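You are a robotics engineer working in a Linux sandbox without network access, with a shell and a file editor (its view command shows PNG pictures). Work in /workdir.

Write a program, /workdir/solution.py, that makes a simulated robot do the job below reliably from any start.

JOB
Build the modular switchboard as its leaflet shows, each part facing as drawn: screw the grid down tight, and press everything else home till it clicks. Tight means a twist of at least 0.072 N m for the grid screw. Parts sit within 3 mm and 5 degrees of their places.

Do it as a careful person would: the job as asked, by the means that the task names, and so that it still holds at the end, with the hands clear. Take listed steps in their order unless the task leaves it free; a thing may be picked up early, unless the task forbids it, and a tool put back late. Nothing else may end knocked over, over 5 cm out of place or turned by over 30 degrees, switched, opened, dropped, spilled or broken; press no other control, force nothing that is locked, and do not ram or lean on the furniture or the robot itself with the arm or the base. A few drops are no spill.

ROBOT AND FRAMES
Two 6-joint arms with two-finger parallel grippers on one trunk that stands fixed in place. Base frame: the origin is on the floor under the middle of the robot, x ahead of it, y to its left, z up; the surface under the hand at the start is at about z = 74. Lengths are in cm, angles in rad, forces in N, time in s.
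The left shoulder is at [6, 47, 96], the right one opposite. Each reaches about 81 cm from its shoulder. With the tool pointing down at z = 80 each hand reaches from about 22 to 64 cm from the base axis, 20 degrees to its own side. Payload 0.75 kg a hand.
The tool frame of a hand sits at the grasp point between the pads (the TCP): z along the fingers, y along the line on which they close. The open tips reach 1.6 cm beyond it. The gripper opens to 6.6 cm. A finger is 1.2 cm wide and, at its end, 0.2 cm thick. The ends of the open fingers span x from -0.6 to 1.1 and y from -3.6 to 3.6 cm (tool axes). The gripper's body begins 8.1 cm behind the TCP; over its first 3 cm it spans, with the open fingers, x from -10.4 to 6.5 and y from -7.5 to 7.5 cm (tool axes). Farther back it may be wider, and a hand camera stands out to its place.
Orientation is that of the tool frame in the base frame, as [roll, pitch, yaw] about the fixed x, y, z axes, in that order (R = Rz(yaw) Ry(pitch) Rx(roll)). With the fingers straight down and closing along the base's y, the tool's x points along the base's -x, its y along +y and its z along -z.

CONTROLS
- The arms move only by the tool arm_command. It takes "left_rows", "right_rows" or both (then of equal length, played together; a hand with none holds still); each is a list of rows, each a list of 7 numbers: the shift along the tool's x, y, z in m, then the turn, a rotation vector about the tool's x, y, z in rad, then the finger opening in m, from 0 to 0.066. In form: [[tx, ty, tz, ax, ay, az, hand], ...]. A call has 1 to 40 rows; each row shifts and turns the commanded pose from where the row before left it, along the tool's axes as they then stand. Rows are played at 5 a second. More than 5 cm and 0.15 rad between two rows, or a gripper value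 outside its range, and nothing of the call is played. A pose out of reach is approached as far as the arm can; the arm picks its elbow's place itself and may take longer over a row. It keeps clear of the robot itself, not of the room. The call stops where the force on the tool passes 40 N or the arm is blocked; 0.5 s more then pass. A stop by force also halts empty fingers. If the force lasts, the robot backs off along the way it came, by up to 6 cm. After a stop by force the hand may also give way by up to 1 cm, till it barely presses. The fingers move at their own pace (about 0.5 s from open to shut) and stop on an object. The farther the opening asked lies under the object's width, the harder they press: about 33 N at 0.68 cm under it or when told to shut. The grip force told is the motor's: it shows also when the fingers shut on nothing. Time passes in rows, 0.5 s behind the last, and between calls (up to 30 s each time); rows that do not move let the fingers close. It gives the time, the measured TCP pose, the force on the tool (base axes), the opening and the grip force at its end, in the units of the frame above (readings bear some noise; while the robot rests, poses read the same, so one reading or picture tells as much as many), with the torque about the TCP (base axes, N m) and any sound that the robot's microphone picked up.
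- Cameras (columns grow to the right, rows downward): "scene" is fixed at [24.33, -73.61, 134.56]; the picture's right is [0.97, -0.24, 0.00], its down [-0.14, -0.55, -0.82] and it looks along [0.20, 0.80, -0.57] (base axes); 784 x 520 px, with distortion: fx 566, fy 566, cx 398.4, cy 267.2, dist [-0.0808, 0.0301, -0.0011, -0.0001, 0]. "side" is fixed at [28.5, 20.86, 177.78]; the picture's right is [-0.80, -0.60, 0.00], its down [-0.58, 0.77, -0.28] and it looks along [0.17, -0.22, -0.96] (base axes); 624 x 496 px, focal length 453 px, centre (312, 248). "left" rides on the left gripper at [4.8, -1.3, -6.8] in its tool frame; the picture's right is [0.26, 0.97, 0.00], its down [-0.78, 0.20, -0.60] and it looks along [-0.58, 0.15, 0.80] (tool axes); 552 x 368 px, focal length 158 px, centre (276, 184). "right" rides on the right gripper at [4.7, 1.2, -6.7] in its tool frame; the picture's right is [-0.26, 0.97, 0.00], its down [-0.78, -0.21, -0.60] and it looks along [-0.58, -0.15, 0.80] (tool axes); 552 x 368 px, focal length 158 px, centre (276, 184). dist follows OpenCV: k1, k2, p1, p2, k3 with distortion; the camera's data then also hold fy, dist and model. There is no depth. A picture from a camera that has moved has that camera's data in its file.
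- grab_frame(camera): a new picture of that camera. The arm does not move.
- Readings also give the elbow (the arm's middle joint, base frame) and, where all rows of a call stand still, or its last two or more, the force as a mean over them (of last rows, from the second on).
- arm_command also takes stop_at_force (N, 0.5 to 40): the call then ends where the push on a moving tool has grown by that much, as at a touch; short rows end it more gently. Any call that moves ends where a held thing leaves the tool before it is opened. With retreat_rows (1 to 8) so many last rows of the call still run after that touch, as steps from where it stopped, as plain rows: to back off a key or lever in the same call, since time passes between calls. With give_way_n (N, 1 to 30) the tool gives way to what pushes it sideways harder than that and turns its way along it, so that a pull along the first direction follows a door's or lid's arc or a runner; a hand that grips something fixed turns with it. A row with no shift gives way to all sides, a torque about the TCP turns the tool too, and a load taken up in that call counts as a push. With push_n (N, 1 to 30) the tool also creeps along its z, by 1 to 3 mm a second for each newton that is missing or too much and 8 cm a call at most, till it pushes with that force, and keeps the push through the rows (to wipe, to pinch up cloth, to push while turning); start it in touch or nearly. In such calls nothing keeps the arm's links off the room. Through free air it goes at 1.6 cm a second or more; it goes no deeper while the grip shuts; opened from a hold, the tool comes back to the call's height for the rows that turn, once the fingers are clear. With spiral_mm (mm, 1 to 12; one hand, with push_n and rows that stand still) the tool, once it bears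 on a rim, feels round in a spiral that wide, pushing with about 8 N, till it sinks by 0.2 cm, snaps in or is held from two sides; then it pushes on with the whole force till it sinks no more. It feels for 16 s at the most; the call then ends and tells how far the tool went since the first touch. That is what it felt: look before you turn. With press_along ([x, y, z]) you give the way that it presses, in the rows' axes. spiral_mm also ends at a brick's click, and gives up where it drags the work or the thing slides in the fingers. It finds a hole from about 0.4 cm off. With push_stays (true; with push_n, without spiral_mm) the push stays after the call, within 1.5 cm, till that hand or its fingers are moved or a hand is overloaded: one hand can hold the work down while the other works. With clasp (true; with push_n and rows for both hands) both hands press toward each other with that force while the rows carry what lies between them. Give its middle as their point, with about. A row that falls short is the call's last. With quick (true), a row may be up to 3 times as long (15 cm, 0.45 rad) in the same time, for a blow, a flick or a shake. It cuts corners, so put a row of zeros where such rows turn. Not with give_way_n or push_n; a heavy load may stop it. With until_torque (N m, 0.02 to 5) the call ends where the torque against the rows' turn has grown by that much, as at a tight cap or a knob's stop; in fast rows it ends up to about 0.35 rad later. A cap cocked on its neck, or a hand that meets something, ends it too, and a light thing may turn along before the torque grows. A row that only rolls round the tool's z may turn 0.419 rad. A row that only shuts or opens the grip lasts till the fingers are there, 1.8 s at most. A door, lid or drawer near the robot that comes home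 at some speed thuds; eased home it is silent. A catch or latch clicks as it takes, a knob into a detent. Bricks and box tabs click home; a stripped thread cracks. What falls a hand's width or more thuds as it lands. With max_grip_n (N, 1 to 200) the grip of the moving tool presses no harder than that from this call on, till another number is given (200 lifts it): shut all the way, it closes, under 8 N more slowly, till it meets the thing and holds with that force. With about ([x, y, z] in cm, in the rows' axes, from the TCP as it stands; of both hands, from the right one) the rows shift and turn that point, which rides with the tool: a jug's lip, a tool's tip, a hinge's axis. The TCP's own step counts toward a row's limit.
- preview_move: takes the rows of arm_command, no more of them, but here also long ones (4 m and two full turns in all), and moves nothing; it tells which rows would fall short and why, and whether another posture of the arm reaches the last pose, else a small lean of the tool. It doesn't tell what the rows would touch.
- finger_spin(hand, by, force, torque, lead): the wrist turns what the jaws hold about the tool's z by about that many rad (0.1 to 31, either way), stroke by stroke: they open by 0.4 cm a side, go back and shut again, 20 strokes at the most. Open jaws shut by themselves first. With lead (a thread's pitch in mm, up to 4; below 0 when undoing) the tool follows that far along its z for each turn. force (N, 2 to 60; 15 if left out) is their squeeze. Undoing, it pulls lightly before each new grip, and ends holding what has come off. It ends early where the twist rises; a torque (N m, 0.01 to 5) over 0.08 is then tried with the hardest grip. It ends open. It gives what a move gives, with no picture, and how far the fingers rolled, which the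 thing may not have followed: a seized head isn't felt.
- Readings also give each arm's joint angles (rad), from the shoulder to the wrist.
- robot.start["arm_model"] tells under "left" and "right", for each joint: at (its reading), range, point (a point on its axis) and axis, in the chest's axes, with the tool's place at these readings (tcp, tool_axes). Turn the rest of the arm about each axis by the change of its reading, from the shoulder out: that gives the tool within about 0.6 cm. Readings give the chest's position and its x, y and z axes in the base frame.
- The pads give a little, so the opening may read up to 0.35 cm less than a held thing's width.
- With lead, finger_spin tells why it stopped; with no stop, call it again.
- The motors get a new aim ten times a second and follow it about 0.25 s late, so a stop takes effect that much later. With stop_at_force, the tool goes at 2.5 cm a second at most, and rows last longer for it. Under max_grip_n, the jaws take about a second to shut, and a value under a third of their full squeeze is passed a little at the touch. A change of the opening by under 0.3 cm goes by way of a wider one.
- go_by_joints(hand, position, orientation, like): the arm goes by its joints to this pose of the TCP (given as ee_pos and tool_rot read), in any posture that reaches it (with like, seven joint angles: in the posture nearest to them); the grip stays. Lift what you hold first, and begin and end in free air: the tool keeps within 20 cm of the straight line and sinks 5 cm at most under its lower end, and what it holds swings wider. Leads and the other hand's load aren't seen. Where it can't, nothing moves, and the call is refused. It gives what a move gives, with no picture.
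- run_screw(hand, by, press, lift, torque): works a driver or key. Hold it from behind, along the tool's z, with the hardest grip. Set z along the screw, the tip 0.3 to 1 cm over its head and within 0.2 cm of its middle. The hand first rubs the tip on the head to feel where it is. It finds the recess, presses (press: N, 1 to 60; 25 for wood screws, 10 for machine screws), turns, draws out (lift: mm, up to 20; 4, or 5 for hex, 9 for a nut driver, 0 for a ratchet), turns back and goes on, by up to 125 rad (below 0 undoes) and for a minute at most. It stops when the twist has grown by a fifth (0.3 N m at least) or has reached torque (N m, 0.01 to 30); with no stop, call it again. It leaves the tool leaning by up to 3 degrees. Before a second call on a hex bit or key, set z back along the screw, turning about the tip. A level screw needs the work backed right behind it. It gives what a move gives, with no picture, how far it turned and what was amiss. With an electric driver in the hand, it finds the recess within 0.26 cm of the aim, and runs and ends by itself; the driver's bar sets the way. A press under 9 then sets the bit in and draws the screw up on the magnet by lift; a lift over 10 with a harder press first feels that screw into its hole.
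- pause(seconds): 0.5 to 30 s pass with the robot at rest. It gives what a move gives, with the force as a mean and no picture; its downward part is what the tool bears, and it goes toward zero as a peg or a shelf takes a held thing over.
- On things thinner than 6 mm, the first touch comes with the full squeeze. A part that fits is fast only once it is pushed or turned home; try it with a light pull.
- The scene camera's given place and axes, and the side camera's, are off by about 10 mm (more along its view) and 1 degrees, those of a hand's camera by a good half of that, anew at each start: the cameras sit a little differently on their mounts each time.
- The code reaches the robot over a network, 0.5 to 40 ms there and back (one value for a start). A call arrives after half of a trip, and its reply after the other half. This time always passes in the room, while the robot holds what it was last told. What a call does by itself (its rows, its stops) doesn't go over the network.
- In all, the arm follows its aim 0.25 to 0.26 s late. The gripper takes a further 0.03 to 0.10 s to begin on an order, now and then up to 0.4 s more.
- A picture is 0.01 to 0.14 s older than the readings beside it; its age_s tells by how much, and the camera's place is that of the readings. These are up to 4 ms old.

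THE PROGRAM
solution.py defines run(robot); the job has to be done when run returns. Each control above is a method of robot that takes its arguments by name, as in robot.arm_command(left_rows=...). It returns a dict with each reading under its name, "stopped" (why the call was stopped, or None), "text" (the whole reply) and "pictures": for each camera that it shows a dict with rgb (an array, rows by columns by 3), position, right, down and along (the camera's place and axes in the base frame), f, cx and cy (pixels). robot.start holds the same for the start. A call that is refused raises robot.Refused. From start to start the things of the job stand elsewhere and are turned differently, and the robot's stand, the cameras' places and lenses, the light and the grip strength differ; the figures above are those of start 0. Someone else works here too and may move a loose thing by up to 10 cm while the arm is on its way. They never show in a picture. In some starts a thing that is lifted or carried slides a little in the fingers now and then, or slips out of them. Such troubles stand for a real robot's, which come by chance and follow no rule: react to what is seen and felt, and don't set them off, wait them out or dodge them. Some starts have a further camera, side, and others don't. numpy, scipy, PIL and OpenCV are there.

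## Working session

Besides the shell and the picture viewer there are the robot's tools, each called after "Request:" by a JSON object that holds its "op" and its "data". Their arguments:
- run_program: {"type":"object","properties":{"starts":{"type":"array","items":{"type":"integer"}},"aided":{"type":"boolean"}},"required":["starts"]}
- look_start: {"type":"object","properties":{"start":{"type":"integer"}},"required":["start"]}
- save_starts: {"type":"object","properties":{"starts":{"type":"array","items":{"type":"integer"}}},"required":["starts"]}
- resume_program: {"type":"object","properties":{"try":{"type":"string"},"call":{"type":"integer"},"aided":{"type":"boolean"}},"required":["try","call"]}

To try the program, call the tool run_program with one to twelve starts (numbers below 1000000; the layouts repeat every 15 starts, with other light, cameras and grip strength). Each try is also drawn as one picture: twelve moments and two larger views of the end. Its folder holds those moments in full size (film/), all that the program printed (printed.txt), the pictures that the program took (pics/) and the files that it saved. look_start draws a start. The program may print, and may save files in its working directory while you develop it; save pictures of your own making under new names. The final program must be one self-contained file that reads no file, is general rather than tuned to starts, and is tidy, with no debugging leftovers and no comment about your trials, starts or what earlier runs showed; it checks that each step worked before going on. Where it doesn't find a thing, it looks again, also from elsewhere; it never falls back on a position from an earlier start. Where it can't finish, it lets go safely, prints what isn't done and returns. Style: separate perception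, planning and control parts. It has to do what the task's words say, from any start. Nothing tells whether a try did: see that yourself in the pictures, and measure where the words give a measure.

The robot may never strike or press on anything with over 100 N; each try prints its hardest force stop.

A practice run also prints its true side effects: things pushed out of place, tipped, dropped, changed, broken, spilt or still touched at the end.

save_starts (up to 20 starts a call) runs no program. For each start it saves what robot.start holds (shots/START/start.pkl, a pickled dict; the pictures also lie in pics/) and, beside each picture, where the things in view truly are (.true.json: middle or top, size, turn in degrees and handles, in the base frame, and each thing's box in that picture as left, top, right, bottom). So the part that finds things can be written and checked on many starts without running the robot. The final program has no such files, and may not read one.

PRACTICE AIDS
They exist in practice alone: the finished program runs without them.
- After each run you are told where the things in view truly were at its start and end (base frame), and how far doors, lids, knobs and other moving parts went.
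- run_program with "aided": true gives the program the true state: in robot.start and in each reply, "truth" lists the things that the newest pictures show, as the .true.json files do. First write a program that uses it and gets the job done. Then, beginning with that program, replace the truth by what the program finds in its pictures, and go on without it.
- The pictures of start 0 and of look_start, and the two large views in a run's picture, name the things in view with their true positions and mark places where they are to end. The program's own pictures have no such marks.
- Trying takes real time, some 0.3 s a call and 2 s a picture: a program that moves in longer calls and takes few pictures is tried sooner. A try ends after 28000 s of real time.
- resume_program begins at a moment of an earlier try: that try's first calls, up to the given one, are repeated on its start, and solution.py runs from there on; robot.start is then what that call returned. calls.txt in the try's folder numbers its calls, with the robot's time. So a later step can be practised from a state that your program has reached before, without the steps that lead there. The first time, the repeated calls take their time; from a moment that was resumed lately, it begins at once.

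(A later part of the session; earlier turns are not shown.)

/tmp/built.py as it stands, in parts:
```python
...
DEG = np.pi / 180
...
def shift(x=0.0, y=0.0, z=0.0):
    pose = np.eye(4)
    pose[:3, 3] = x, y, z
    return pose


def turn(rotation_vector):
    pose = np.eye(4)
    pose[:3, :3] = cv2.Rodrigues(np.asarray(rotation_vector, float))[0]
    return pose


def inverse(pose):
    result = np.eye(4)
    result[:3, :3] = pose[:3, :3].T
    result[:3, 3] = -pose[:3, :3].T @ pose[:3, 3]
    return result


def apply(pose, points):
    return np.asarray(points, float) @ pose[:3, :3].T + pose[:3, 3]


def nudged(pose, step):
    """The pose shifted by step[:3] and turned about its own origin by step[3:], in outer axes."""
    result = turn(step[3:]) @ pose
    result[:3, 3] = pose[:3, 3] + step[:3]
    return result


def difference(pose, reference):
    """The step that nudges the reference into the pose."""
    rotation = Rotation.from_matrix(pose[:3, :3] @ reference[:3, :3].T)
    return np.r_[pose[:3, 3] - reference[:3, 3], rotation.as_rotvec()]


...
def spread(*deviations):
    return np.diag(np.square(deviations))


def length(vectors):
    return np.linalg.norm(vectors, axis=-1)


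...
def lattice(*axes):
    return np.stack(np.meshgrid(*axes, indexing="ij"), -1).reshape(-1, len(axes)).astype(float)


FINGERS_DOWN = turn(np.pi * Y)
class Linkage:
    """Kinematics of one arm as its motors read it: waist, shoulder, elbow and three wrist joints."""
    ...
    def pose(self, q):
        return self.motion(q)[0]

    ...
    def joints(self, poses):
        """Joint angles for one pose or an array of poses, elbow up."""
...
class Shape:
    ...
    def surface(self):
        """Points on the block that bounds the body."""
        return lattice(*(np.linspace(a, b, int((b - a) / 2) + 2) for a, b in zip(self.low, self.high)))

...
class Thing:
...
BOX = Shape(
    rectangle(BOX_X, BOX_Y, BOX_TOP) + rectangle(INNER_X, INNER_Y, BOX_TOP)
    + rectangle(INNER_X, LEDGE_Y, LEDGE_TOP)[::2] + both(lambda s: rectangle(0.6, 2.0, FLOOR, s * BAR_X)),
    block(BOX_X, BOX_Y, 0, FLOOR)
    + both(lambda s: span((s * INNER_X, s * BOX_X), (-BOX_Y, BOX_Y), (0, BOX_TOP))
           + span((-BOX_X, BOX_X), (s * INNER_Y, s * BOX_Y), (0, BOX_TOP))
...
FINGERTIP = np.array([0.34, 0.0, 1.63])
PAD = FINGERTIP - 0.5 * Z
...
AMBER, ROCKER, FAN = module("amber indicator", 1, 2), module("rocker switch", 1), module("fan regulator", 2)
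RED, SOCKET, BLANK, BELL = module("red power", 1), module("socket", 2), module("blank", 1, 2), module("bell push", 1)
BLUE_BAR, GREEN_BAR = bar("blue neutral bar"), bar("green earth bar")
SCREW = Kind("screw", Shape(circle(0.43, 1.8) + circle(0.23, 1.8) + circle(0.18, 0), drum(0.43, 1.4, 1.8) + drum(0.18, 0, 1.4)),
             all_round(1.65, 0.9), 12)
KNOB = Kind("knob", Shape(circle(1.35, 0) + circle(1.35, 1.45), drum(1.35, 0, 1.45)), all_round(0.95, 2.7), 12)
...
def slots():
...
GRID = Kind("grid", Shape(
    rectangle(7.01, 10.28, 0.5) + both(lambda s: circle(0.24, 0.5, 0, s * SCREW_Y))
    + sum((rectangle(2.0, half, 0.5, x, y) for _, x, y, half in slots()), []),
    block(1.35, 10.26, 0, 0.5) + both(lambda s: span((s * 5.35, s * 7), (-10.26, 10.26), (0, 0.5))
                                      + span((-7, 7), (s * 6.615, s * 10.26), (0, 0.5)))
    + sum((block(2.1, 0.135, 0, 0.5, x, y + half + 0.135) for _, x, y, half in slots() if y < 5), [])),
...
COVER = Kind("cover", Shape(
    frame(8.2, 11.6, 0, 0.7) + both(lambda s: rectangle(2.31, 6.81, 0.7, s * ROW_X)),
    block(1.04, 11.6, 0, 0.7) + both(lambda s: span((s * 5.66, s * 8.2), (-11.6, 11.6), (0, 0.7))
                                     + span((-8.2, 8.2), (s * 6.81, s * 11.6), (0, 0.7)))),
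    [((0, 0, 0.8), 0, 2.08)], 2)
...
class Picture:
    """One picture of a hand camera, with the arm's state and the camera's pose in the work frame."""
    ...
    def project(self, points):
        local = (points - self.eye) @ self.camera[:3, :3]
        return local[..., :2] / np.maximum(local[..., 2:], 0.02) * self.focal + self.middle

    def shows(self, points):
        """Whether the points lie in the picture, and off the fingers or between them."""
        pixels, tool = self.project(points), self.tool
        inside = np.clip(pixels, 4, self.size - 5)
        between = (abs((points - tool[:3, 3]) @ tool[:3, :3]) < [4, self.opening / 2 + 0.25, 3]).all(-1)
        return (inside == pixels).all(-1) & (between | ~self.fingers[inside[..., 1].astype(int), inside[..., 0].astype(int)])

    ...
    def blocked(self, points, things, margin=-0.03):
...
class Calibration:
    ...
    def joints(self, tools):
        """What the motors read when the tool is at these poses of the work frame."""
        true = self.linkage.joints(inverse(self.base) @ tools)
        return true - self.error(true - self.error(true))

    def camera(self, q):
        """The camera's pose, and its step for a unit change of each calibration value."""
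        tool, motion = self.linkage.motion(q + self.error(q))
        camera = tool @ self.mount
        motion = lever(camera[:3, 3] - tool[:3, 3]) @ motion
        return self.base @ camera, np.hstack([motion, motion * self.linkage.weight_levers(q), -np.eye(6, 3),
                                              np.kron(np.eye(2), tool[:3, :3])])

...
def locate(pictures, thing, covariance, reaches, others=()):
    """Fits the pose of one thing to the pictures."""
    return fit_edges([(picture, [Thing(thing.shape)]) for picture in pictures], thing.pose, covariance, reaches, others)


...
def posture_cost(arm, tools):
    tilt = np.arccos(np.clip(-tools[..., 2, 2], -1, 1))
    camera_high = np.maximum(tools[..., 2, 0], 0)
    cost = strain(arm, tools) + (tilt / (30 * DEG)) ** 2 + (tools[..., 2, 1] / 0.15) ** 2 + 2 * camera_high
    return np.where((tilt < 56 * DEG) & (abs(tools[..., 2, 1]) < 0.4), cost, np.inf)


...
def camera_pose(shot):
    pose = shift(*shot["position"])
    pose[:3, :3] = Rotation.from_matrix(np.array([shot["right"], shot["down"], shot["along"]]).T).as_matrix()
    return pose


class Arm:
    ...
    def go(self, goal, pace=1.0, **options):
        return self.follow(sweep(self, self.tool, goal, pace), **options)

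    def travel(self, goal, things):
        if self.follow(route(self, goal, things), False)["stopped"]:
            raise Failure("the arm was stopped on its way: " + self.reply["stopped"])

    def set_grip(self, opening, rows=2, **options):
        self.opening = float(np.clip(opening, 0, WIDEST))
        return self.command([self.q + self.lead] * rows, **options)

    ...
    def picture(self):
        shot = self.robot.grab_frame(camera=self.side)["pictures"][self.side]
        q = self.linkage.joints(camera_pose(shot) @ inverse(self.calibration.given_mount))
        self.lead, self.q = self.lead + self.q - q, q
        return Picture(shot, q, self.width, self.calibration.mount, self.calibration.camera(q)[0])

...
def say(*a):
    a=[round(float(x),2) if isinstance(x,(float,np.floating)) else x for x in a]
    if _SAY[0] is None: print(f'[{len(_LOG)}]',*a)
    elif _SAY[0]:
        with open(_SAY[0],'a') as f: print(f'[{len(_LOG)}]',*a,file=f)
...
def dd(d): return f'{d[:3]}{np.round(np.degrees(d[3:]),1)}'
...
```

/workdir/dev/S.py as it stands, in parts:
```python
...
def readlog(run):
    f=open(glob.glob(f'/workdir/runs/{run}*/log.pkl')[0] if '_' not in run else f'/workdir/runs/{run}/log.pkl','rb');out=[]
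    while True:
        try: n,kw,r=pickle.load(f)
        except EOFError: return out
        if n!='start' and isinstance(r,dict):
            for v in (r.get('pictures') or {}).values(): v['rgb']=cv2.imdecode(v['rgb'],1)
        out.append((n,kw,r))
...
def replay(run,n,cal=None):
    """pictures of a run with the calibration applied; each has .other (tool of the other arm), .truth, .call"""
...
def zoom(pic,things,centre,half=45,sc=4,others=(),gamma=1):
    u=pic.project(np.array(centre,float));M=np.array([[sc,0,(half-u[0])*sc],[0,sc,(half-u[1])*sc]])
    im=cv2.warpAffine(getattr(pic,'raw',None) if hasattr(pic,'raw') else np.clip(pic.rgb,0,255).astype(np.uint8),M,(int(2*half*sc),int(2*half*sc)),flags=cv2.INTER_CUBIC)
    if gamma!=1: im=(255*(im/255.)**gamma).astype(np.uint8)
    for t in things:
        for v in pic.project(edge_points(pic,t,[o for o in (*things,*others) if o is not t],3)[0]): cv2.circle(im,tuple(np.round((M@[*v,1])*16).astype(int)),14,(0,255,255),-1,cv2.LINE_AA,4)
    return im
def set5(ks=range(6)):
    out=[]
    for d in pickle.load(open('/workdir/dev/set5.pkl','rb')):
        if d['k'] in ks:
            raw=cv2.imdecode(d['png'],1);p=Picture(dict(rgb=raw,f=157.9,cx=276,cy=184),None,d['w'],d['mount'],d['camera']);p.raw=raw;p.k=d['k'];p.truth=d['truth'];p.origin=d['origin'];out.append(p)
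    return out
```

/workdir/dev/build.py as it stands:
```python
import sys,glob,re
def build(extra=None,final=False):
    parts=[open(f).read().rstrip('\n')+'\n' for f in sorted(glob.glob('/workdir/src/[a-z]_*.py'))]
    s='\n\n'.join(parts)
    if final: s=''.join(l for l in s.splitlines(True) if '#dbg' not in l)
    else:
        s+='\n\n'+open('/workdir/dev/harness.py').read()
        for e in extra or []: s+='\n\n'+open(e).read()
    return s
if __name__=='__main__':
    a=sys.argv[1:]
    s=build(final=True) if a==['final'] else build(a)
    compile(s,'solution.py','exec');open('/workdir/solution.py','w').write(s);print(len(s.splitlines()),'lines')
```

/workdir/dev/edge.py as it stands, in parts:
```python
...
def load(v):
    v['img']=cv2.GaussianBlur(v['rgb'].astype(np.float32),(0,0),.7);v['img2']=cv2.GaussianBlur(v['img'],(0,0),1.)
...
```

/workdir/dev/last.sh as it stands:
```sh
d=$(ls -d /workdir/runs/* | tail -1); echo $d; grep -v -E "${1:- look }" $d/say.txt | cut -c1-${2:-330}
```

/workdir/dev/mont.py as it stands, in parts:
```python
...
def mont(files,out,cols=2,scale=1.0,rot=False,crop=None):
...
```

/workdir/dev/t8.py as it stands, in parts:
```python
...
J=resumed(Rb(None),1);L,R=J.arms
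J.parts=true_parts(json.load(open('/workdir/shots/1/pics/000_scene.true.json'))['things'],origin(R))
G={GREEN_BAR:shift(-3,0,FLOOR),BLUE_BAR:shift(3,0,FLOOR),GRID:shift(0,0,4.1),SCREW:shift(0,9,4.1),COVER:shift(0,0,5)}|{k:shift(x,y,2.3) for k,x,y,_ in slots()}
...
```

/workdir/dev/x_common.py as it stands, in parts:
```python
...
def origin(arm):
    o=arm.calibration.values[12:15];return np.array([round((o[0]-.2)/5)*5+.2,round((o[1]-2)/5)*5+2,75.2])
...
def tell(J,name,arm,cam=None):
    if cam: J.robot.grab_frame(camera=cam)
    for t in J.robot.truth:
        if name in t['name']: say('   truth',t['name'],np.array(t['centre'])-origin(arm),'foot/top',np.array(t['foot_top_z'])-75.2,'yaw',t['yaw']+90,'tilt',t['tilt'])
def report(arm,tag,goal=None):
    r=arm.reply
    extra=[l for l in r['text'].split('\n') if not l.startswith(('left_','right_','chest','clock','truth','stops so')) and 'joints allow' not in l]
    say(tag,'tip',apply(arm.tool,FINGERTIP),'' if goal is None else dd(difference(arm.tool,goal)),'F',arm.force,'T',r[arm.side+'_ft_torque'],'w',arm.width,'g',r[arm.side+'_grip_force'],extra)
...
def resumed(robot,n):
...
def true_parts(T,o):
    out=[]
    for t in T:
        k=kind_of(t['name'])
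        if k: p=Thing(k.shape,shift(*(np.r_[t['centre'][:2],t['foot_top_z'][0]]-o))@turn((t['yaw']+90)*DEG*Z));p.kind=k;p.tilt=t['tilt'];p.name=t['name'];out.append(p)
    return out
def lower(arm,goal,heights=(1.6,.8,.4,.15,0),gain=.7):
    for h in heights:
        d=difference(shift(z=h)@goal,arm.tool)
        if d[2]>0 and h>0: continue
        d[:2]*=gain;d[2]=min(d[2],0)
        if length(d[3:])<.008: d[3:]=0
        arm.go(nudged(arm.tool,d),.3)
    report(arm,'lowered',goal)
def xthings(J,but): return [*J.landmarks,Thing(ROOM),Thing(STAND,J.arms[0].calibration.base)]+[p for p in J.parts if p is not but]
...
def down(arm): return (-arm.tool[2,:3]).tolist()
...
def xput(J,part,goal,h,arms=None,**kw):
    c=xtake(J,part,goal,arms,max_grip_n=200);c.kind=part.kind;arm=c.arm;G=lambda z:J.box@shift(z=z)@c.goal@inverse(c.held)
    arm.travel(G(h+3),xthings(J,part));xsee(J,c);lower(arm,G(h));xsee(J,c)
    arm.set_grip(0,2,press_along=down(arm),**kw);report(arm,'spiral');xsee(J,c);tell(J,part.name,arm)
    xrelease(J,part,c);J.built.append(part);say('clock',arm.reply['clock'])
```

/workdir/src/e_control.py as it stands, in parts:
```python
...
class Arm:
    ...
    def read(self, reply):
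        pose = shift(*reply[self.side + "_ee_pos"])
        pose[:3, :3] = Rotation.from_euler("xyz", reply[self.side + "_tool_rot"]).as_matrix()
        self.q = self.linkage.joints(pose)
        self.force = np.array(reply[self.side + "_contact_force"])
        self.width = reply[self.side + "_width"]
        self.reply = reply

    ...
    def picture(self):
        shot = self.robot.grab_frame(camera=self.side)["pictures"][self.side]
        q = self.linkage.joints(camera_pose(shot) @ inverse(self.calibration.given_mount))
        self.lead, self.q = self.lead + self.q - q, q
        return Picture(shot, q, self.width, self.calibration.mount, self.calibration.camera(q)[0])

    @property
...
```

```bash
cd /workdir && sh dev/last.sh ' look |lowered|0\.  3\.5\]|-1.2  2.3' 300
```

```text
/workdir/runs/021_start1
[3] PLAN fan regulator right 0.57 take z [-0.    0.16 -0.99] put z [ 0.    0.16 -0.99] q [ 0.83  0.9   0.97  0.12  1.15 -0.77]
[11] grip tip [ 11.21 -28.58   2.36]  F [-2.4 -0.5  2.5] T [0.04, -0.18, -0.01] w 4.37 g 32.6 []
[16]    see  held [ 0.01 -0.02 -0.03][-0.4 -0.7 -0. ] 85 86 box [-0.01  0.06  0.04] y-0.4 t0.1 217 238 off goal [-0.09 -0.19  5.71][0.9 0.8 0.7]
[22]    see  held [-0.   -0.02  0.01][0.3 0.1 0.2] 82 86 box [-0.03  0.06  0.01] y-0.6 t0.2 228 277 off goal [-0.07 -0.28  2.4 ][-0.7 -0.4  0.1]
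[23] spiral tip [ 3.36 -4.12  4.82]  F [4.7 4.6 6.3] T [-0.13, 0.16, 0.02] w 4.37 g 33.2 ['the right tool went since the first touch: [0.14, 0.27, -2.1]', 'stopped in row 2 (right hand): it sank and bears again, or is held from two sides; the commanded pose is now the measured one']
[24]    see  held [-0.06 -0.01  0.02][ 0.2 -0.8  0.2] 73 84 box [-0.04  0.05  0.01] y-0.6 t0.4 234 293 off goal [0.08 0.16 0.2 ][ 0.2 -0.2  0.1]
[24]    truth fan regulator [ 3.4 -4.4  4.7] foot/top [2.5 7. ] yaw -1.0 tilt 0
[25] open tip [ 3.36 -4.14  5.04]  F [-4.3 -6.1  0.5] T [0.11, -0.06, -0.01] w 5.29 g 0.1 []
[27]    truth fan regulator [ 3.4 -4.4  4.8] foot/top [2.5 7. ] yaw 0.0 tilt 0
[27] clock 368.0
[27] PLAN rocker switch right 1.26 take z [ 0.23  0.21 -0.95] put z [ 0.    0.31 -0.95] q [ 0.84  0.91  0.97  0.25  1.02 -0.82]
[35] grip tip [ -9.47 -15.23   2.54]  F [-0.1 -0.4  4. ] T [-0.04, 0.08, -0.07] w 4.37 g 32.8 []
[40]    see  held [ 0.08 -0.01 -0.05][-0.8  2.6  0.3] 65 73 box [-0.01  0.05  0.02] y-0.8 t0.5 229 276 off goal [-0.21 -0.41  5.97][-2.4  0.5 -0.1]
[46]    see  held [0.   0.   0.01][0.  0.3 0.3] 51 73 box [-0.05  0.07  0.  ] y-0.6 t0.4 240 296 off goal [-0.08 -0.23  2.5 ][-0.1  0.5 -0.2]
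[47] spiral tip [ 3.36 -0.87  6.32]  F [2.7 1.6 3.5] T [-0.13, 0.14, 0.03] w 4.37 g 33.1 ['the right tool went since the first touch: [0.01, -0.02, 0.01]', 'heard: snap', 'stopped in row 2 (right hand): it sank and bears again, or is held from two sides; the commanded pose is now the measured one']
[48]    see  held [-0.07 -0.   -0.03][-0.  -0.7 -0.2] 53 73 box [-0.03  0.11 -0.  ] y-0.5 t0.4 243 310 off goal [0.02 0.05 1.55][ 2.   0.4 -0.1]
[48]    truth white rocker switch [ 3.4 -1.1  5.5] foot/top [3.7 7.3] yaw -1.0 tilt 4
[49] open tip [ 3.38 -0.89  6.3 ]  F [2.6 3.  0.1] T [-0.03, 0.1, 0.01] w 5.29 g 0.0 []
[51]    truth white rocker switch [ 3.4 -1.   4.3] foot/top [2.5 6. ] yaw 1.0 tilt 0
[51] clock 400.0
[51] PLAN rocker switch right 2.28 take z [ 0.    0.45 -0.89] put z [ 0.    0.45 -0.89] q [ 0.83  0.9   1.03  0.41  0.88 -0.94]
[59] grip tip [ -0.23 -29.23   2.63]  F [-1.   0.9  4.6] T [0.05, -0.18, -0.1] w 4.37 g 33.0 []
[64]    see  held [ 0.   -0.02 -0.03][-0.6  0.6  0. ] 56 75 box [-0.04  0.14 -0.01] y-0.3 t0.2 226 252 off goal [-0.23 -0.26  6.02][-0.3  0.5 -0.1]
[70]    see  held [-0.11  0.   -0.04][-0.  -2.2  0.2] 47 75 box [-0.04  0.09  0.03] y-0.1 t0.1 239 290 off goal [-0.02 -0.09  2.57][ 2.5  0.1 -0.5]
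[71] spiral tip [3.35 1.48 5.05]  F [-0.1 -0.4  4.2] T [0.0, 0.05, -0.04] w 4.37 g 32.7 ['the right tool went since the first touch: [0.03, 0.0, -0.08]', 'heard: snap', 'stopped in row 2 (right hand): it sank and bears again, or is held from two sides; the commanded pose is now the measured one']
[72]    see  held [0.09 0.   0.01][ 1.1  2.9 -0.8] 46 74 box [-0.04  0.13  0.03] y0.1 t0.1 244 302 off goal [0.02 0.07 0.14][-0.1 -0.9 -0.3]
[72]    truth white rocker switch [ 3.4 -1.1  4.3] foot/top [2.5 6. ] yaw 0.0 tilt 0
[72]    truth white rocker switch [3.4 1.2 4.2] foot/top [2.4 5.9] yaw 0.0 tilt 0
[73] open tip [3.46 1.39 5.07]  F [-1.5 -0.2  0.2] T [0.04, -0.05, -0.06] w 5.29 g 0.0 []
[75]    truth white rocker switch [ 3.4 -1.   4.3] foot/top [2.5 6. ] yaw 0.0 tilt 0
[75]    truth white rocker switch [3.4 1.2 4.2] foot/top [2.4 5.9] yaw 0.0 tilt 0
[75] clock 426.4
[75] PLAN socket right 0.99 take z [-0.3   0.05 -0.95] put z [ 0.    0.31 -0.95] q [ 0.97  0.85  1.09  0.22  0.94 -0.69]
[83] grip tip [  1.84 -22.73   2.37]  F [0.1 0.  4.4] T [-0.06, 0.12, 0.03] w 4.37 g 32.8 []
[88]    see  held [ 0.05 -0.03 -0.  ][-0.5  1.1 -0.4] 70 86 box [-0.04  0.04  0.08] y-0.2 t0.2 236 289 off goal [-0.03 -0.29  5.8 ][-0.9 -0.3  0.8]
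[94]    see  held [-0.05 -0.02  0.03][ 0.4 -1.9  0.1] 82 86 box [-0.01  0.04  0.11] y-0.2 t0.2 241 317 off goal [-0.06 -0.25  2.26][ 1.8 -0.1 -0.6]
[95] spiral tip [-3.52  2.51  4.97]  F [10.2 16.7  5.9] T [0.01, 0.07, -0.02] w 4.37 g 32.5 ['the right tool went since the first touch: [-0.17, -0.19, 0.02]']
[96]    see  held [ 0.   -0.02  0.02][0.3 0.3 0.1] 81 86 box [-0.06 -0.04  0.11] y-0.2 t0.3 207 311 off goal [-0.05  0.14  0.19][ 3.8 -0.8  0.2]
[96]    truth socket module [-3.4  2.3  4.3] foot/top [2.4 6.2] yaw 0.0 tilt 3
[97] open tip [-3.47  2.54  5.  ]  F [-0.9 -0.9  0.2] T [0.05, -0.12, 0.02] w 5.29 g 0.0 ["right hand out of reach, approached as far as the arm can: row 1 (row 1: the arm can't take that pose from this posture; short by 0.0 cm and 0.052 rad)"]
[99]    truth socket module [-3.4  2.3  4.3] foot/top [2.5 6. ] yaw 0.0 tilt 0
[99] clock 471.5
[99] real 158.26 cpu 4.26
```

```bash
cd /workdir && grep lowered runs/021*/say.txt | cut -c1-120; cat > dev/t10.py <<'E'
from dev.S import *
st=pickle.load(open('shots/1/start.pkl','rb'))
def TT(r,s='right'): return P4(r[s+'_ee_pos'],Rotation.from_euler('xyz',r[s+'_tool_rot']).as_matrix())
m0=inverse(TT(st))@camera_pose(st['pictures']['right']);print(m0[:3,3])
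for n in range(0,8):
    s=pickle.load(open(f'shots/{n}/start.pkl','rb'));print(n,dd(difference(inverse(TT(s))@camera_pose(s['pictures']['right']),m0)),s['pictures']['right']['position'],s['pictures']['right']['right'])
for run in ('007','018','021'):
    LG=readlog(run);D=[]
    print([k for k in LG[3][2]], LG[3][2].get('pictures',{}).keys())
    for (n0,k0,r0),(n,kw,r) in zip(LG,LG[1:]):
        if n=='grab_frame' and kw['camera']=='right' and 'right_ee_pos' in r0:
            D.append(difference(inverse(TT(r0))@camera_pose(r['pictures']['right']),m0))
    print(run,len(D),dd(np.mean(D,0)),dd(np.std(D,0)))
E
python3 -m dev.t10
```

```text
[10] lowered tip [ 11.3  -28.62   2.37] [-0.1   0.11 -0.14][-0.2 -0.1  0.3] F [1.4 0.1 1. ] T [-0.07, -0.01, 0.04] w 5.6
[21] lowered tip [ 3.18 -4.47  7.02] [-0.08 -0.12 -0.23][-0.4 -0.1  0.2] F [-3.6 -5.6 -0.6] T [0.05, -0.13, 0.01] w 4.37
[34] lowered tip [ -9.49 -15.28   2.54] [-0.01  0.02  0.01][-0.2 -0.2  0.1] F [1.1 0.2 2.6] T [-0.1, 0.08, -0.07] w 5.59
[45] lowered tip [ 3.26 -1.07  7.32] [-0.05 -0.03 -0.06][0.2 0.4 0.1] F [-1.9 -1.5  2.1] T [-0.07, -0.04, 0.05] w 4.37 g
[58] lowered tip [ -0.26 -29.22   2.65] [-0.06 -0.04  0.09][-0.  -0.1 -0.1] F [1.8 0.  1.6] T [0.0, 0.08, 0.11] w 5.59 g
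[69] lowered tip [3.29 1.19 7.43] [ 0.01 -0.07 -0.02][ 0.  -0.1 -0.2] F [2.2 1.7 1.9] T [-0.1, 0.0, 0.09] w 4.37 g 33.3 
[82] lowered tip [  1.84 -22.74   2.38] [-0.11 -0.06 -0.15][-0.2  0.   0.3] F [-1.5 -0.3  1.8] T [0.03, 0.01, -0.03] w 5
[93] lowered tip [-3.41  2.31  7.05] [-0.01 -0.12 -0.27][-0.2  0.2 -0.3] F [-2.4 -2.8  2.1] T [-0.15, 0.04, 0.02] w 4.37
[ 4.7   1.17 -6.72]
0 [-0.13  0.13  0.16][-0.1 -0.   0.2] [ 32.2  -18.48 109.65] [ 0.25  0.97 -0.01]
1 [0. 0. 0.][0. 0. 0.] [ 30.89 -25.46 115.98] [ 0.25  0.97 -0.01]
2 [0.19 0.21 0.05][ 0.  -0.1  0.1] [ 26.88 -14.16 112.04] [ 0.25  0.97 -0.01]
3 [ 0.16 -0.    0.04][-0.  -0.   0.1] [ 31.74 -18.98 110.83] [ 0.25  0.97 -0.01]
4 [ 0.16 -0.03  0.04][-0.1  0.1  0.2] [ 34.31 -19.78 109.18] [ 0.25  0.97 -0.01]
5 [-0.1   0.14  0.04][-0.1 -0.1  0.2] [ 21.97  -9.91 114.25] [ 0.25  0.97 -0.02]
6 [0.18 0.05 0.01][-0.1 -0.1  0.1] [ 30.33 -21.29 112.4 ] [ 0.25  0.97 -0.01]
7 [ 0.   -0.01  0.03][-0.1  0.   0.2] [ 24.09  -1.9  113.04] [ 0.25  0.97 -0.02]
['stopped', 'text', 'clock', 'left_ee_pos', 'left_tool_rot', 'left_contact_force', 'left_ft_torque', 'left_width', 'left_grip_force', 'left_joint angles', 'left_elbow', 'right_ee_pos', 'right_tool_rot', 'right_contact_force', 'right_ft_torque', 'right_width', 'right_grip_force', 'right_joint angles', 'right_elbow', "right joints allow a turn about the tool's z of", 'chest position', 'chest axes', 'truth', 'pictures'] dict_keys([])
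007 14 [ 0.09  0.07 -0.01][-0.1 -0.   0. ] [0.06 0.07 0.05][0. 0. 0.]
['stopped', 'text', 'taken', 'truth', 'pictures'] dict_keys(['right'])
018 19 [0.03 0.17 0.01][-0.1 -0.   0. ] [0.06 0.02 0.01][0.  0.  0.1]
['stopped', 'text', 'clock', 'left_ee_pos', 'left_tool_rot', 'left_contact_force', 'left_ft_torque', 'left_width', 'left_grip_force', 'left_joint angles', 'left_elbow', 'right_ee_pos', 'right_tool_rot', 'right_contact_force', 'right_ft_torque', 'right_width', 'right_grip_force', 'right_joint angles', 'right_elbow', "right joints allow a turn about the tool's z of", 'chest position', 'chest axes', 'truth', 'pictures'] dict_keys([])
021 28 [ 0.14  0.05 -0.02][-0.   0.   0.1] [0.02 0.05 0.02][0. 0. 0.]
```

```bash
cd /workdir && cat > dev/t10.py <<'E'
from dev.S import *
from scipy.optimize import least_squares
def TT(r,s='right'): return P4(r[s+'_ee_pos'],Rotation.from_euler('xyz',r[s+'_tool_rot']).as_matrix())
np.set_printoptions(precision=3)
for n,runs in ((1,('007','014','018','021')),(0,('011_start0',)),(5,('005_start5',))):
  for side in ('right','left'):
    st=pickle.load(open(f'shots/{n}/start.pkl','rb'));K=Linkage(st,side);D=[]
    for run in runs:
        LG=readlog(run)
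        for (n0,k0,r0),(nm,kw,r) in zip(LG,LG[1:]):
            if nm=='grab_frame' and kw['camera']==side and side+'_ee_pos' in r0:
                D.append((TT(r0,side),camera_pose(r['pictures'][side]),K.pose(np.delete(r0[side+'_joint angles'],2))))
    if len(D)<8: continue
    m0=inverse(D[0][0])@D[0][1]
    for name,a,b,m in (('ee->cam',0,1,m0),('fk->cam',2,1,m0),('fk->ee',2,0,shift())):
        f=lambda x:np.array([difference(d[b],shift(*x[6:])@d[a]@nudged(m,x[:6]))*[1,1,1,57,57,57] for d in D])
        s=least_squares(lambda x:f(x).ravel(),np.zeros(9),loss='soft_l1',f_scale=.03)
        print(n,side,len(D),name,'bias',s.x[6:],'mount',nudged(m,s.x[:6])[:3,3],'res',1.48*np.median(abs(f(s.x)),0))
E
python3 -m dev.t10
```

```text
1 right 80 ee->cam bias [ 0.051 -0.083 -0.065] mount [ 4.754  1.261 -6.779] res [0.015 0.012 0.013 0.035 0.047 0.049]
1 right 80 fk->cam bias [ 0.065 -0.081 -0.071] mount [ 4.749  1.259 -6.777] res [0.024 0.024 0.035 0.049 0.063 0.054]
1 right 80 fk->ee bias [ 0.015  0.002 -0.004] mount [-0.008 -0.004  0.001] res [0.035 0.028 0.039 0.056 0.053 0.058]
1 left 21 ee->cam bias [ 0.006 -0.062  0.058] mount [ 4.754 -1.267 -6.78 ] res [0.016 0.013 0.014 0.027 0.055 0.056]
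1 left 21 fk->cam bias [ 0.026 -0.065  0.031] mount [ 4.744 -1.26  -6.806] res [0.017 0.015 0.02  0.056 0.052 0.048]
1 left 21 fk->ee bias [ 0.02  -0.004 -0.03 ] mount [-0.016  0.012 -0.033] res [0.029 0.025 0.027 0.054 0.074 0.087]Traceback (most recent call last):
  File "<frozen runpy>", line 203, in _run_module_as_main
  File "<frozen runpy>", line 88, in _run_code
  File "/workdir/dev/t10.py", line 9, in <module>
    LG=readlog(run)
  File "/workdir/dev/S.py", line 10, in readlog
    try: n,kw,r=pickle.load(f)
         ^^^^^^
ValueError: too many values to unpack (expected 3)
```

```bash
cd /workdir && python3 - <<'E'
s=open('src/e_control.py').read()
s=s.replace('''        q = self.linkage.joints(camera_pose(shot) @ inverse(self.calibration.given_mount))
        self.lead, self.q = self.lead + self.q - q, q
        return Picture(shot, q, self.width, self.calibration.mount, self.calibration.camera(q)[0])
''','''        return Picture(shot, self.q, self.width, self.calibration.mount, self.calibration.camera(self.q)[0])
''')
open('src/e_control.py','w').write(s)
E
cat > dev/t9.py <<'E'
from dev.S import *
P={p.call:p for p in replay('021',1)};print(list(P))
mont([P[c].raw[40:280,130:430] for c in (16,40,51,70,88,99)],'v/a.png',3,1.5)
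E
python3 -m dev.t9
```

```text
[5, 12, 14, 16, 22, 24, 27, 29, 36, 38, 40, 46, 48, 51, 53, 60, 62, 64, 70, 72, 75, 77, 84, 86, 88, 94, 96, 99]
```

View /workdir/v/a.png

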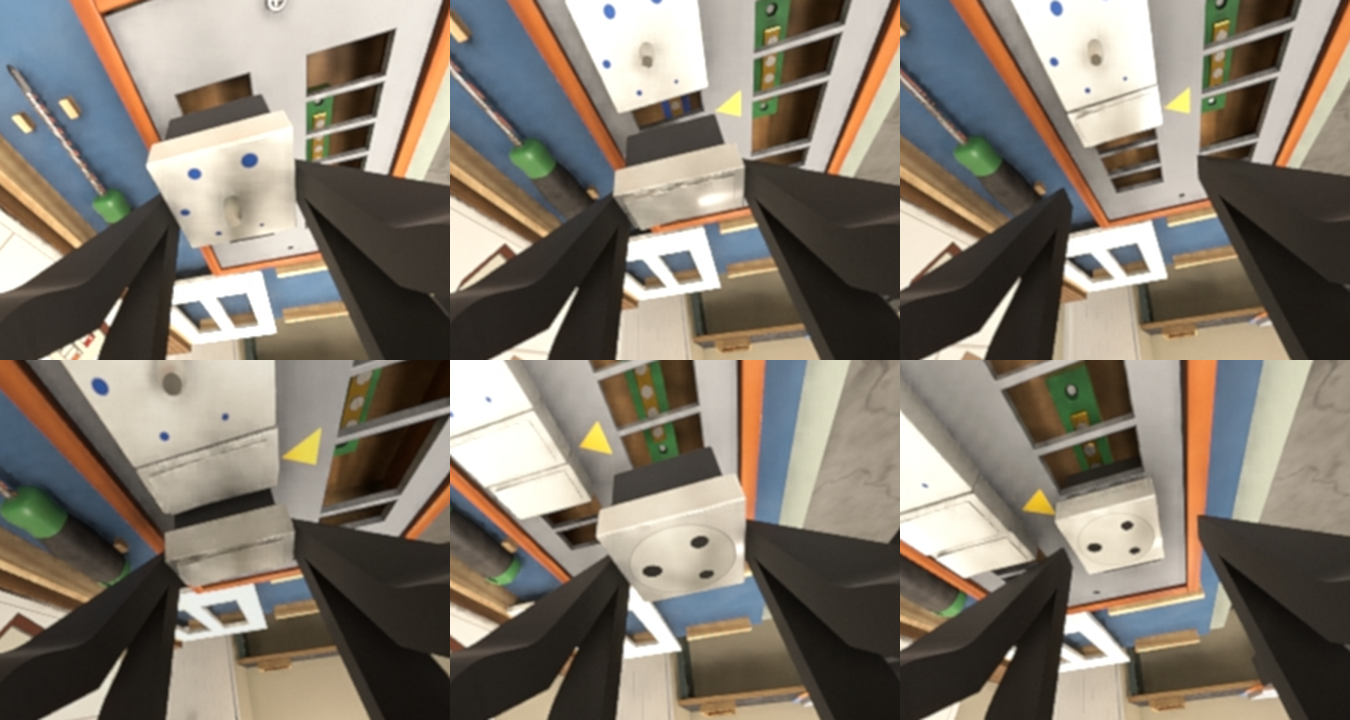

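```bash
cd /workdir && cat > dev/t11.py <<'E'
from dev.S import *
import json
P=set5();print(len(P));V=[]
for p in P:
    if not p.truth: continue
    parts=true_parts(p.truth,p.origin)
    for t in parts:
        if t.kind is ROCKER and t.tilt<3:
            e=apply(inverse(t.pose),p.eye)-[0,0,3.5];c=apply(t.pose,lattice([-2.2,0,2.2],[-1.1,1.1],[3.52]))
            if length(e)<15 and p.shows(c).all() and not p.blocked(c,parts).any(): V.append((length(e),p,t,e,parts))
V.sort(key=lambda v:v[0]);print(len(V),[round(v[0],1) for v in V[::5]])
ims=[]
for d,p,t,e,parts in V[:24]:
    f=locate([p],t,spread(.1,.1,.05,.005,.005,.02),(3,2),[o for o in parts if o is not t])
    g=lattice(np.linspace(-2.8,2.8,280),np.linspace(1.6,-1.6,160),[3.5]).reshape(280,160,3).transpose(1,0,2)
    im=cv2.remap(p.raw,p.project(apply(f.pose,g)).astype(np.float32),None,cv2.INTER_CUBIC).astype(float);m=np.median(im[50:110,60:220])
    im=np.clip((im-m)*3+170,0,255).astype(np.uint8)
    cv2.putText(im,f'{p.k} {e.round(0)}',(2,12),0,.45,(255,255,0));ims.append(im)
mont(ims,'v/a.png',4)
E
python3 -m dev.t11
```

```text
345
16 [np.float64(12.9), np.float64(13.7), np.float64(14.4), np.float64(15.0)]
```

View /workdir/v/a.png

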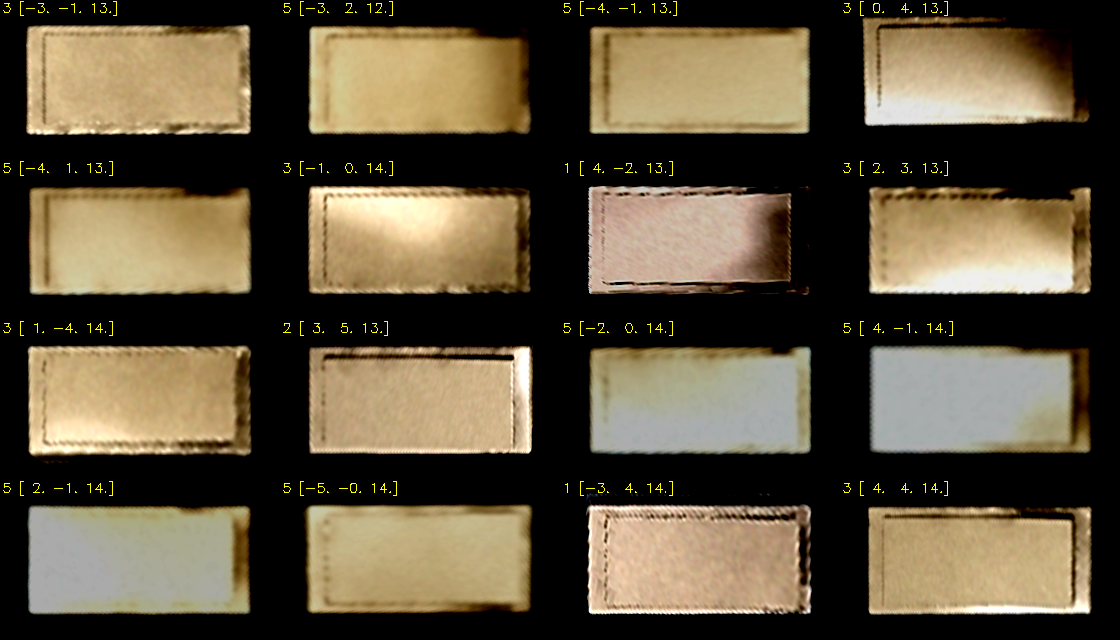

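```bash
cd /workdir && cat > dev/t9.py <<'E'
from dev.S import *
P={p.call:p for p in replay('021',1)}
mont([zoom(P[c],[],apply(P[c].tool,PAD),50,4.5,gamma=1.6) for c in (36,38,46,60,62,64)],'v/a.png',3)
E
python3 -m dev.t9
```

```text
(no output)
```

View /workdir/v/a.png

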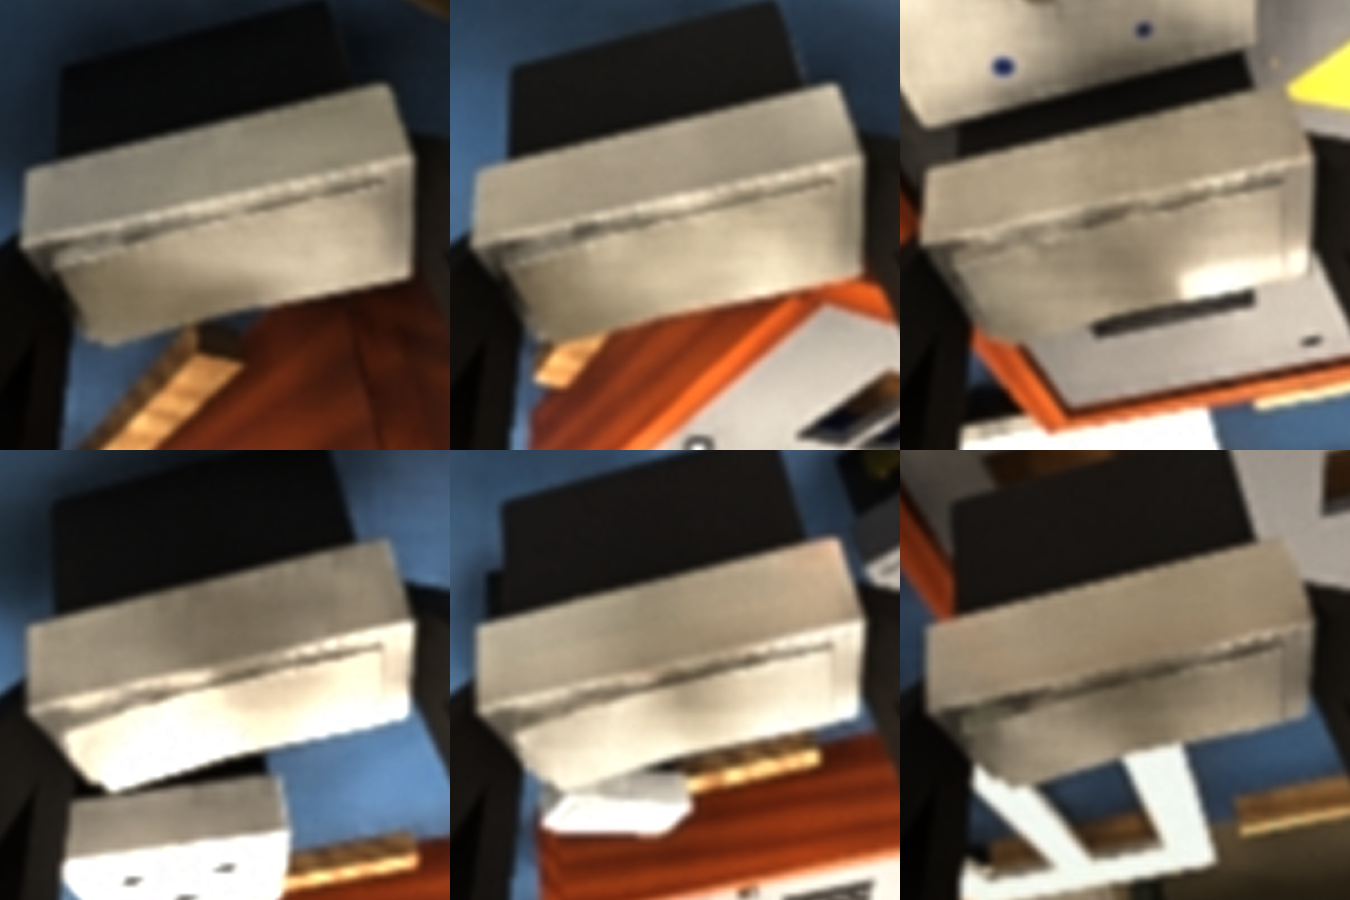

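```bash
cd /workdir && cat >> dev/S.py <<'E'
def all_true(n):
    seen=[]
    for f in sorted(glob.glob(f'/workdir/shots/{n}/pics/*.true.json')):
        for t in json.load(open(f))['things']:
            if not any(s['name']==t['name'] and length(np.subtract(s['centre'],t['centre']))<.5 for s in seen): seen.append(t)
    return seen
def views_of(P,kind,far=18):
    V=[]
    for p in P:
        if not p.truth: continue
        parts=true_parts(p.truth,p.origin)
        for t in parts:
            if t.kind is kind and t.tilt<3:
                e=apply(inverse(t.pose),p.eye)-[0,0,kind.shape.high[2]];c=apply(t.pose,kind.shape.surface())
                if length(e)<far and p.shows(c).all() and not p.blocked(c,[o for o in parts if o is not t]).mean()>.1: V.append((length(e),p,t,e,[o for o in parts if o is not t]))
    return sorted(V,key=lambda v:v[0])
E
cat > dev/t11.py <<'E'
from dev.S import *
P=set5();ims=[]
for k in (AMBER,RED,BELL,BLANK,FAN,KNOB):
    V=views_of(P,k,22);print(k.name,len(V))
    ob=sorted(V,key=lambda v:-length(v[3][:2])/v[0]**2)
    for d,p,t,e,o in V[:2]+ob[:4]:
        f=locate([p],t,spread(.1,.1,.05,.005,.005,.02),(3,2),o);c=apply(f.pose,[0,0,k.shape.high[2]*.75])
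        h=np.ptp(p.project(apply(f.pose,k.shape.surface())),axis=0).max()*.62
        im=zoom(p,[],c,h,100/h);cv2.putText(im,f'{p.k} {e.round(0)}',(2,12),0,.45,(255,255,0));ims.append(im)
mont(ims,'v/a.png',6)
E
python3 -m dev.t11
```

```text
amber indicator 47
red power 46
bell push 50
blank 22
fan regulator 16
knob 0
```

View /workdir/v/a.png

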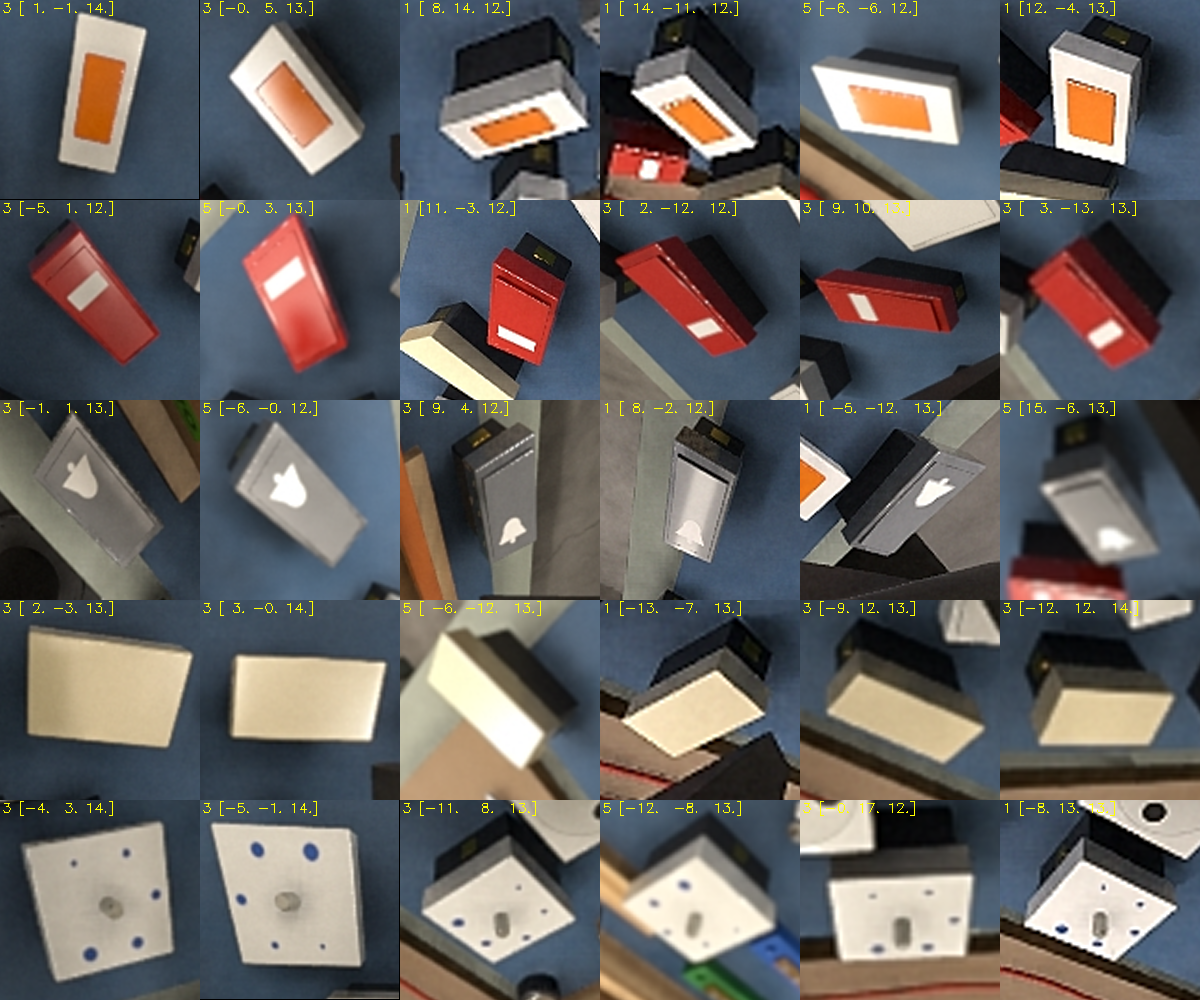

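```bash
cd /workdir && tail -1 runs/021*/calls.txt; cat > dev/x5.py <<'E'
def xpress(J,arm,point,opening,forces,name,yaw=90):
    c=[shift(*point)@turn((yaw+h)*DEG*Z)@turn(p*DEG*Y)@FINGERS_DOWN@shift(*-FINGERTIP) for h in (0,180) for p in (0,-9,9,-18,18)]
    g=c[np.argmin(posture_cost(arm,np.array(c))+.1*abs(arm.calibration.joints(np.array(c))[:,5]-arm.q[5]))];arm.opening=opening
    arm.travel(shift(z=3)@g,xthings(J,None));lower(arm,shift(z=.4)@g)
    for f in forces:
        t=arm.reply['clock'];arm.set_grip(opening,8,push_n=f,press_along=down(arm));report(arm,f'press {f} {arm.reply["clock"]-t:.1f}s')
        if 'snap' in arm.reply['text']: say([k for k in arm.reply if 'left' not in k and 'right' not in k]);break
    arm.go(shift(z=5)@arm.tool,.4);arm.picture();tell(J,name,arm)
def experiment(robot):
    J=resumed(robot,1);L,R=J.arms;arm=R
    import json;J.parts=true_parts(json.load(open('/workdir/shots/1/pics/000_scene.true.json'))['things'],origin(R))
    get=lambda k:[p for p in J.parts if p.kind is k]
    get(GRID)[0].pose=shift(z=4.1);J.built=[Thing(BOX),get(GRID)[0]];J.box=shift()
    J.parts=[p for p in J.parts if p.kind not in (BLUE_BAR,GREEN_BAR) and p is not get(SCREW)[0]]
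    S=list(slots())
    for i,n in ((4,0),(3,0),(2,1),(6,0)):
        k,x,y,_=S[i];get(k)[n].pose=shift(x,y,2.35);J.built.append(get(k)[n])
    for i in (6,3,2,4):
        k,x,y,_=S[i];xpress(J,R,(x,y,6),2.8,(5,10,15,20,28),k.name)
    xput(J,get(COVER)[0],shift(z=5),1.6,push_n=10,spiral_mm=4)
    for y in (9,-9): xpress(J,L,(0,y,5.8),6,(10,15,20,28),'cover')
    kn=Thing(KNOB.shape,shift(55.7-40.2,-36.5,0));kn.kind=KNOB;kn.name='knob';J.parts.append(kn)
    xput(J,kn,shift(3.35,-4.5,5.9),1.4,push_n=15,spiral_mm=4)
    xpress(J,R,(3.35,-4.5,7.6),1,(10,20),'knob')
E
python3 dev/build.py dev/x_common.py dev/x5.py
```

```text
304 471.5 s grab_frame
1110 lines
```

Request:
{"op": "resume_program", "data": {"try": "021_start1", "call": 304, "aided": true}}

```text
start 1: the program ran to its end; ended at 667 s after 116 calls; force stops 1, the hardest at 56 N; side effects: none; picture: runs/022_start1/film.png
truly, at the start (base frame, cm): grey module grid middle [36.2, 29.0, 77.6], turned -90.0 degrees; blue neutral bar middle [52.2, -18.5, 75.9], turned -90.0 degrees; green earth bar middle [57.2, -18.5, 75.9], turned -90.0 degrees; grid screw middle [46.6, -26.8, 76.1], turned 159.0 degrees; grid screw middle [54.9, -10.8, 76.1], turned 31.0 degrees; amber indicator module middle [36.4, -33.0, 76.9], turned 134.0 degrees; white rocker switch middle [30.6, -13.4, 76.9], turned -138.0 degrees; white rocker switch middle [40.0, -27.4, 76.9], turned -90.0 degrees; white rocker switch middle [26.7, -6.2, 75.7], turned -2.0 degrees; fan regulator middle [51.6, -26.8, 77.4], turned -89.0 degrees; red power switch middle [32.5, -27.4, 76.9], turned -90.0 degrees; socket module middle [42.3, -20.7, 76.9], turned -10.0 degrees; cream blank module middle [29.3, -36.9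, 76.9], turned 103.0 degrees; white rocker switch middle [43.4, -14.3, 76.9], turned -132.0 degrees; grey bell push middle [33.8, -22.0, 76.9], turned 25.0 degrees; white cover plate middle [51.8, 29.0, 77.7], turned -90.0 degrees
truly, at the end (base frame, cm): grey module grid middle [40.2, 2.2, 79.5], turned -90.0 degrees; blue neutral bar middle [43.1, 2.1, 76.5], turned -90.0 degrees; green earth bar middle [37.1, 2.1, 76.5], turned -90.0 degrees; grid screw middle [54.9, -10.8, 76.1], turned 31.0 degrees; amber indicator module middle [36.4, -33.0, 76.9], turned 134.0 degrees; white rocker switch middle [43.5, 1.1, 79.5], turned -90.0 degrees; white rocker switch middle [43.5, 3.4, 79.5], turned -90.0 degrees; white rocker switch middle [26.7, -6.2, 75.7], turned -2.0 degrees; fan regulator middle [43.6, -2.3, 79.9], turned -91.0 degrees; red power switch middle [32.5, -27.4, 76.9], turned -90.0 degrees; socket module middle [36.8, 4.4, 79.4], turned -89.0 degrees; cream blank module middle [29.3, -36.9, 76.9], turned 103.0 degrees; white rocker switch middle [43.4, -14.3, 76.9], turned -132.0 degrees; grey bell push middle [33.8, -22.0, 76.9], turned 25.0 degrees; white cover plate middle [40.2, 2.1, 80.5], turned -91.0 degrees; black regulator knob middle [55.9, -34.4, 75.9], turned 93.0 degrees
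```

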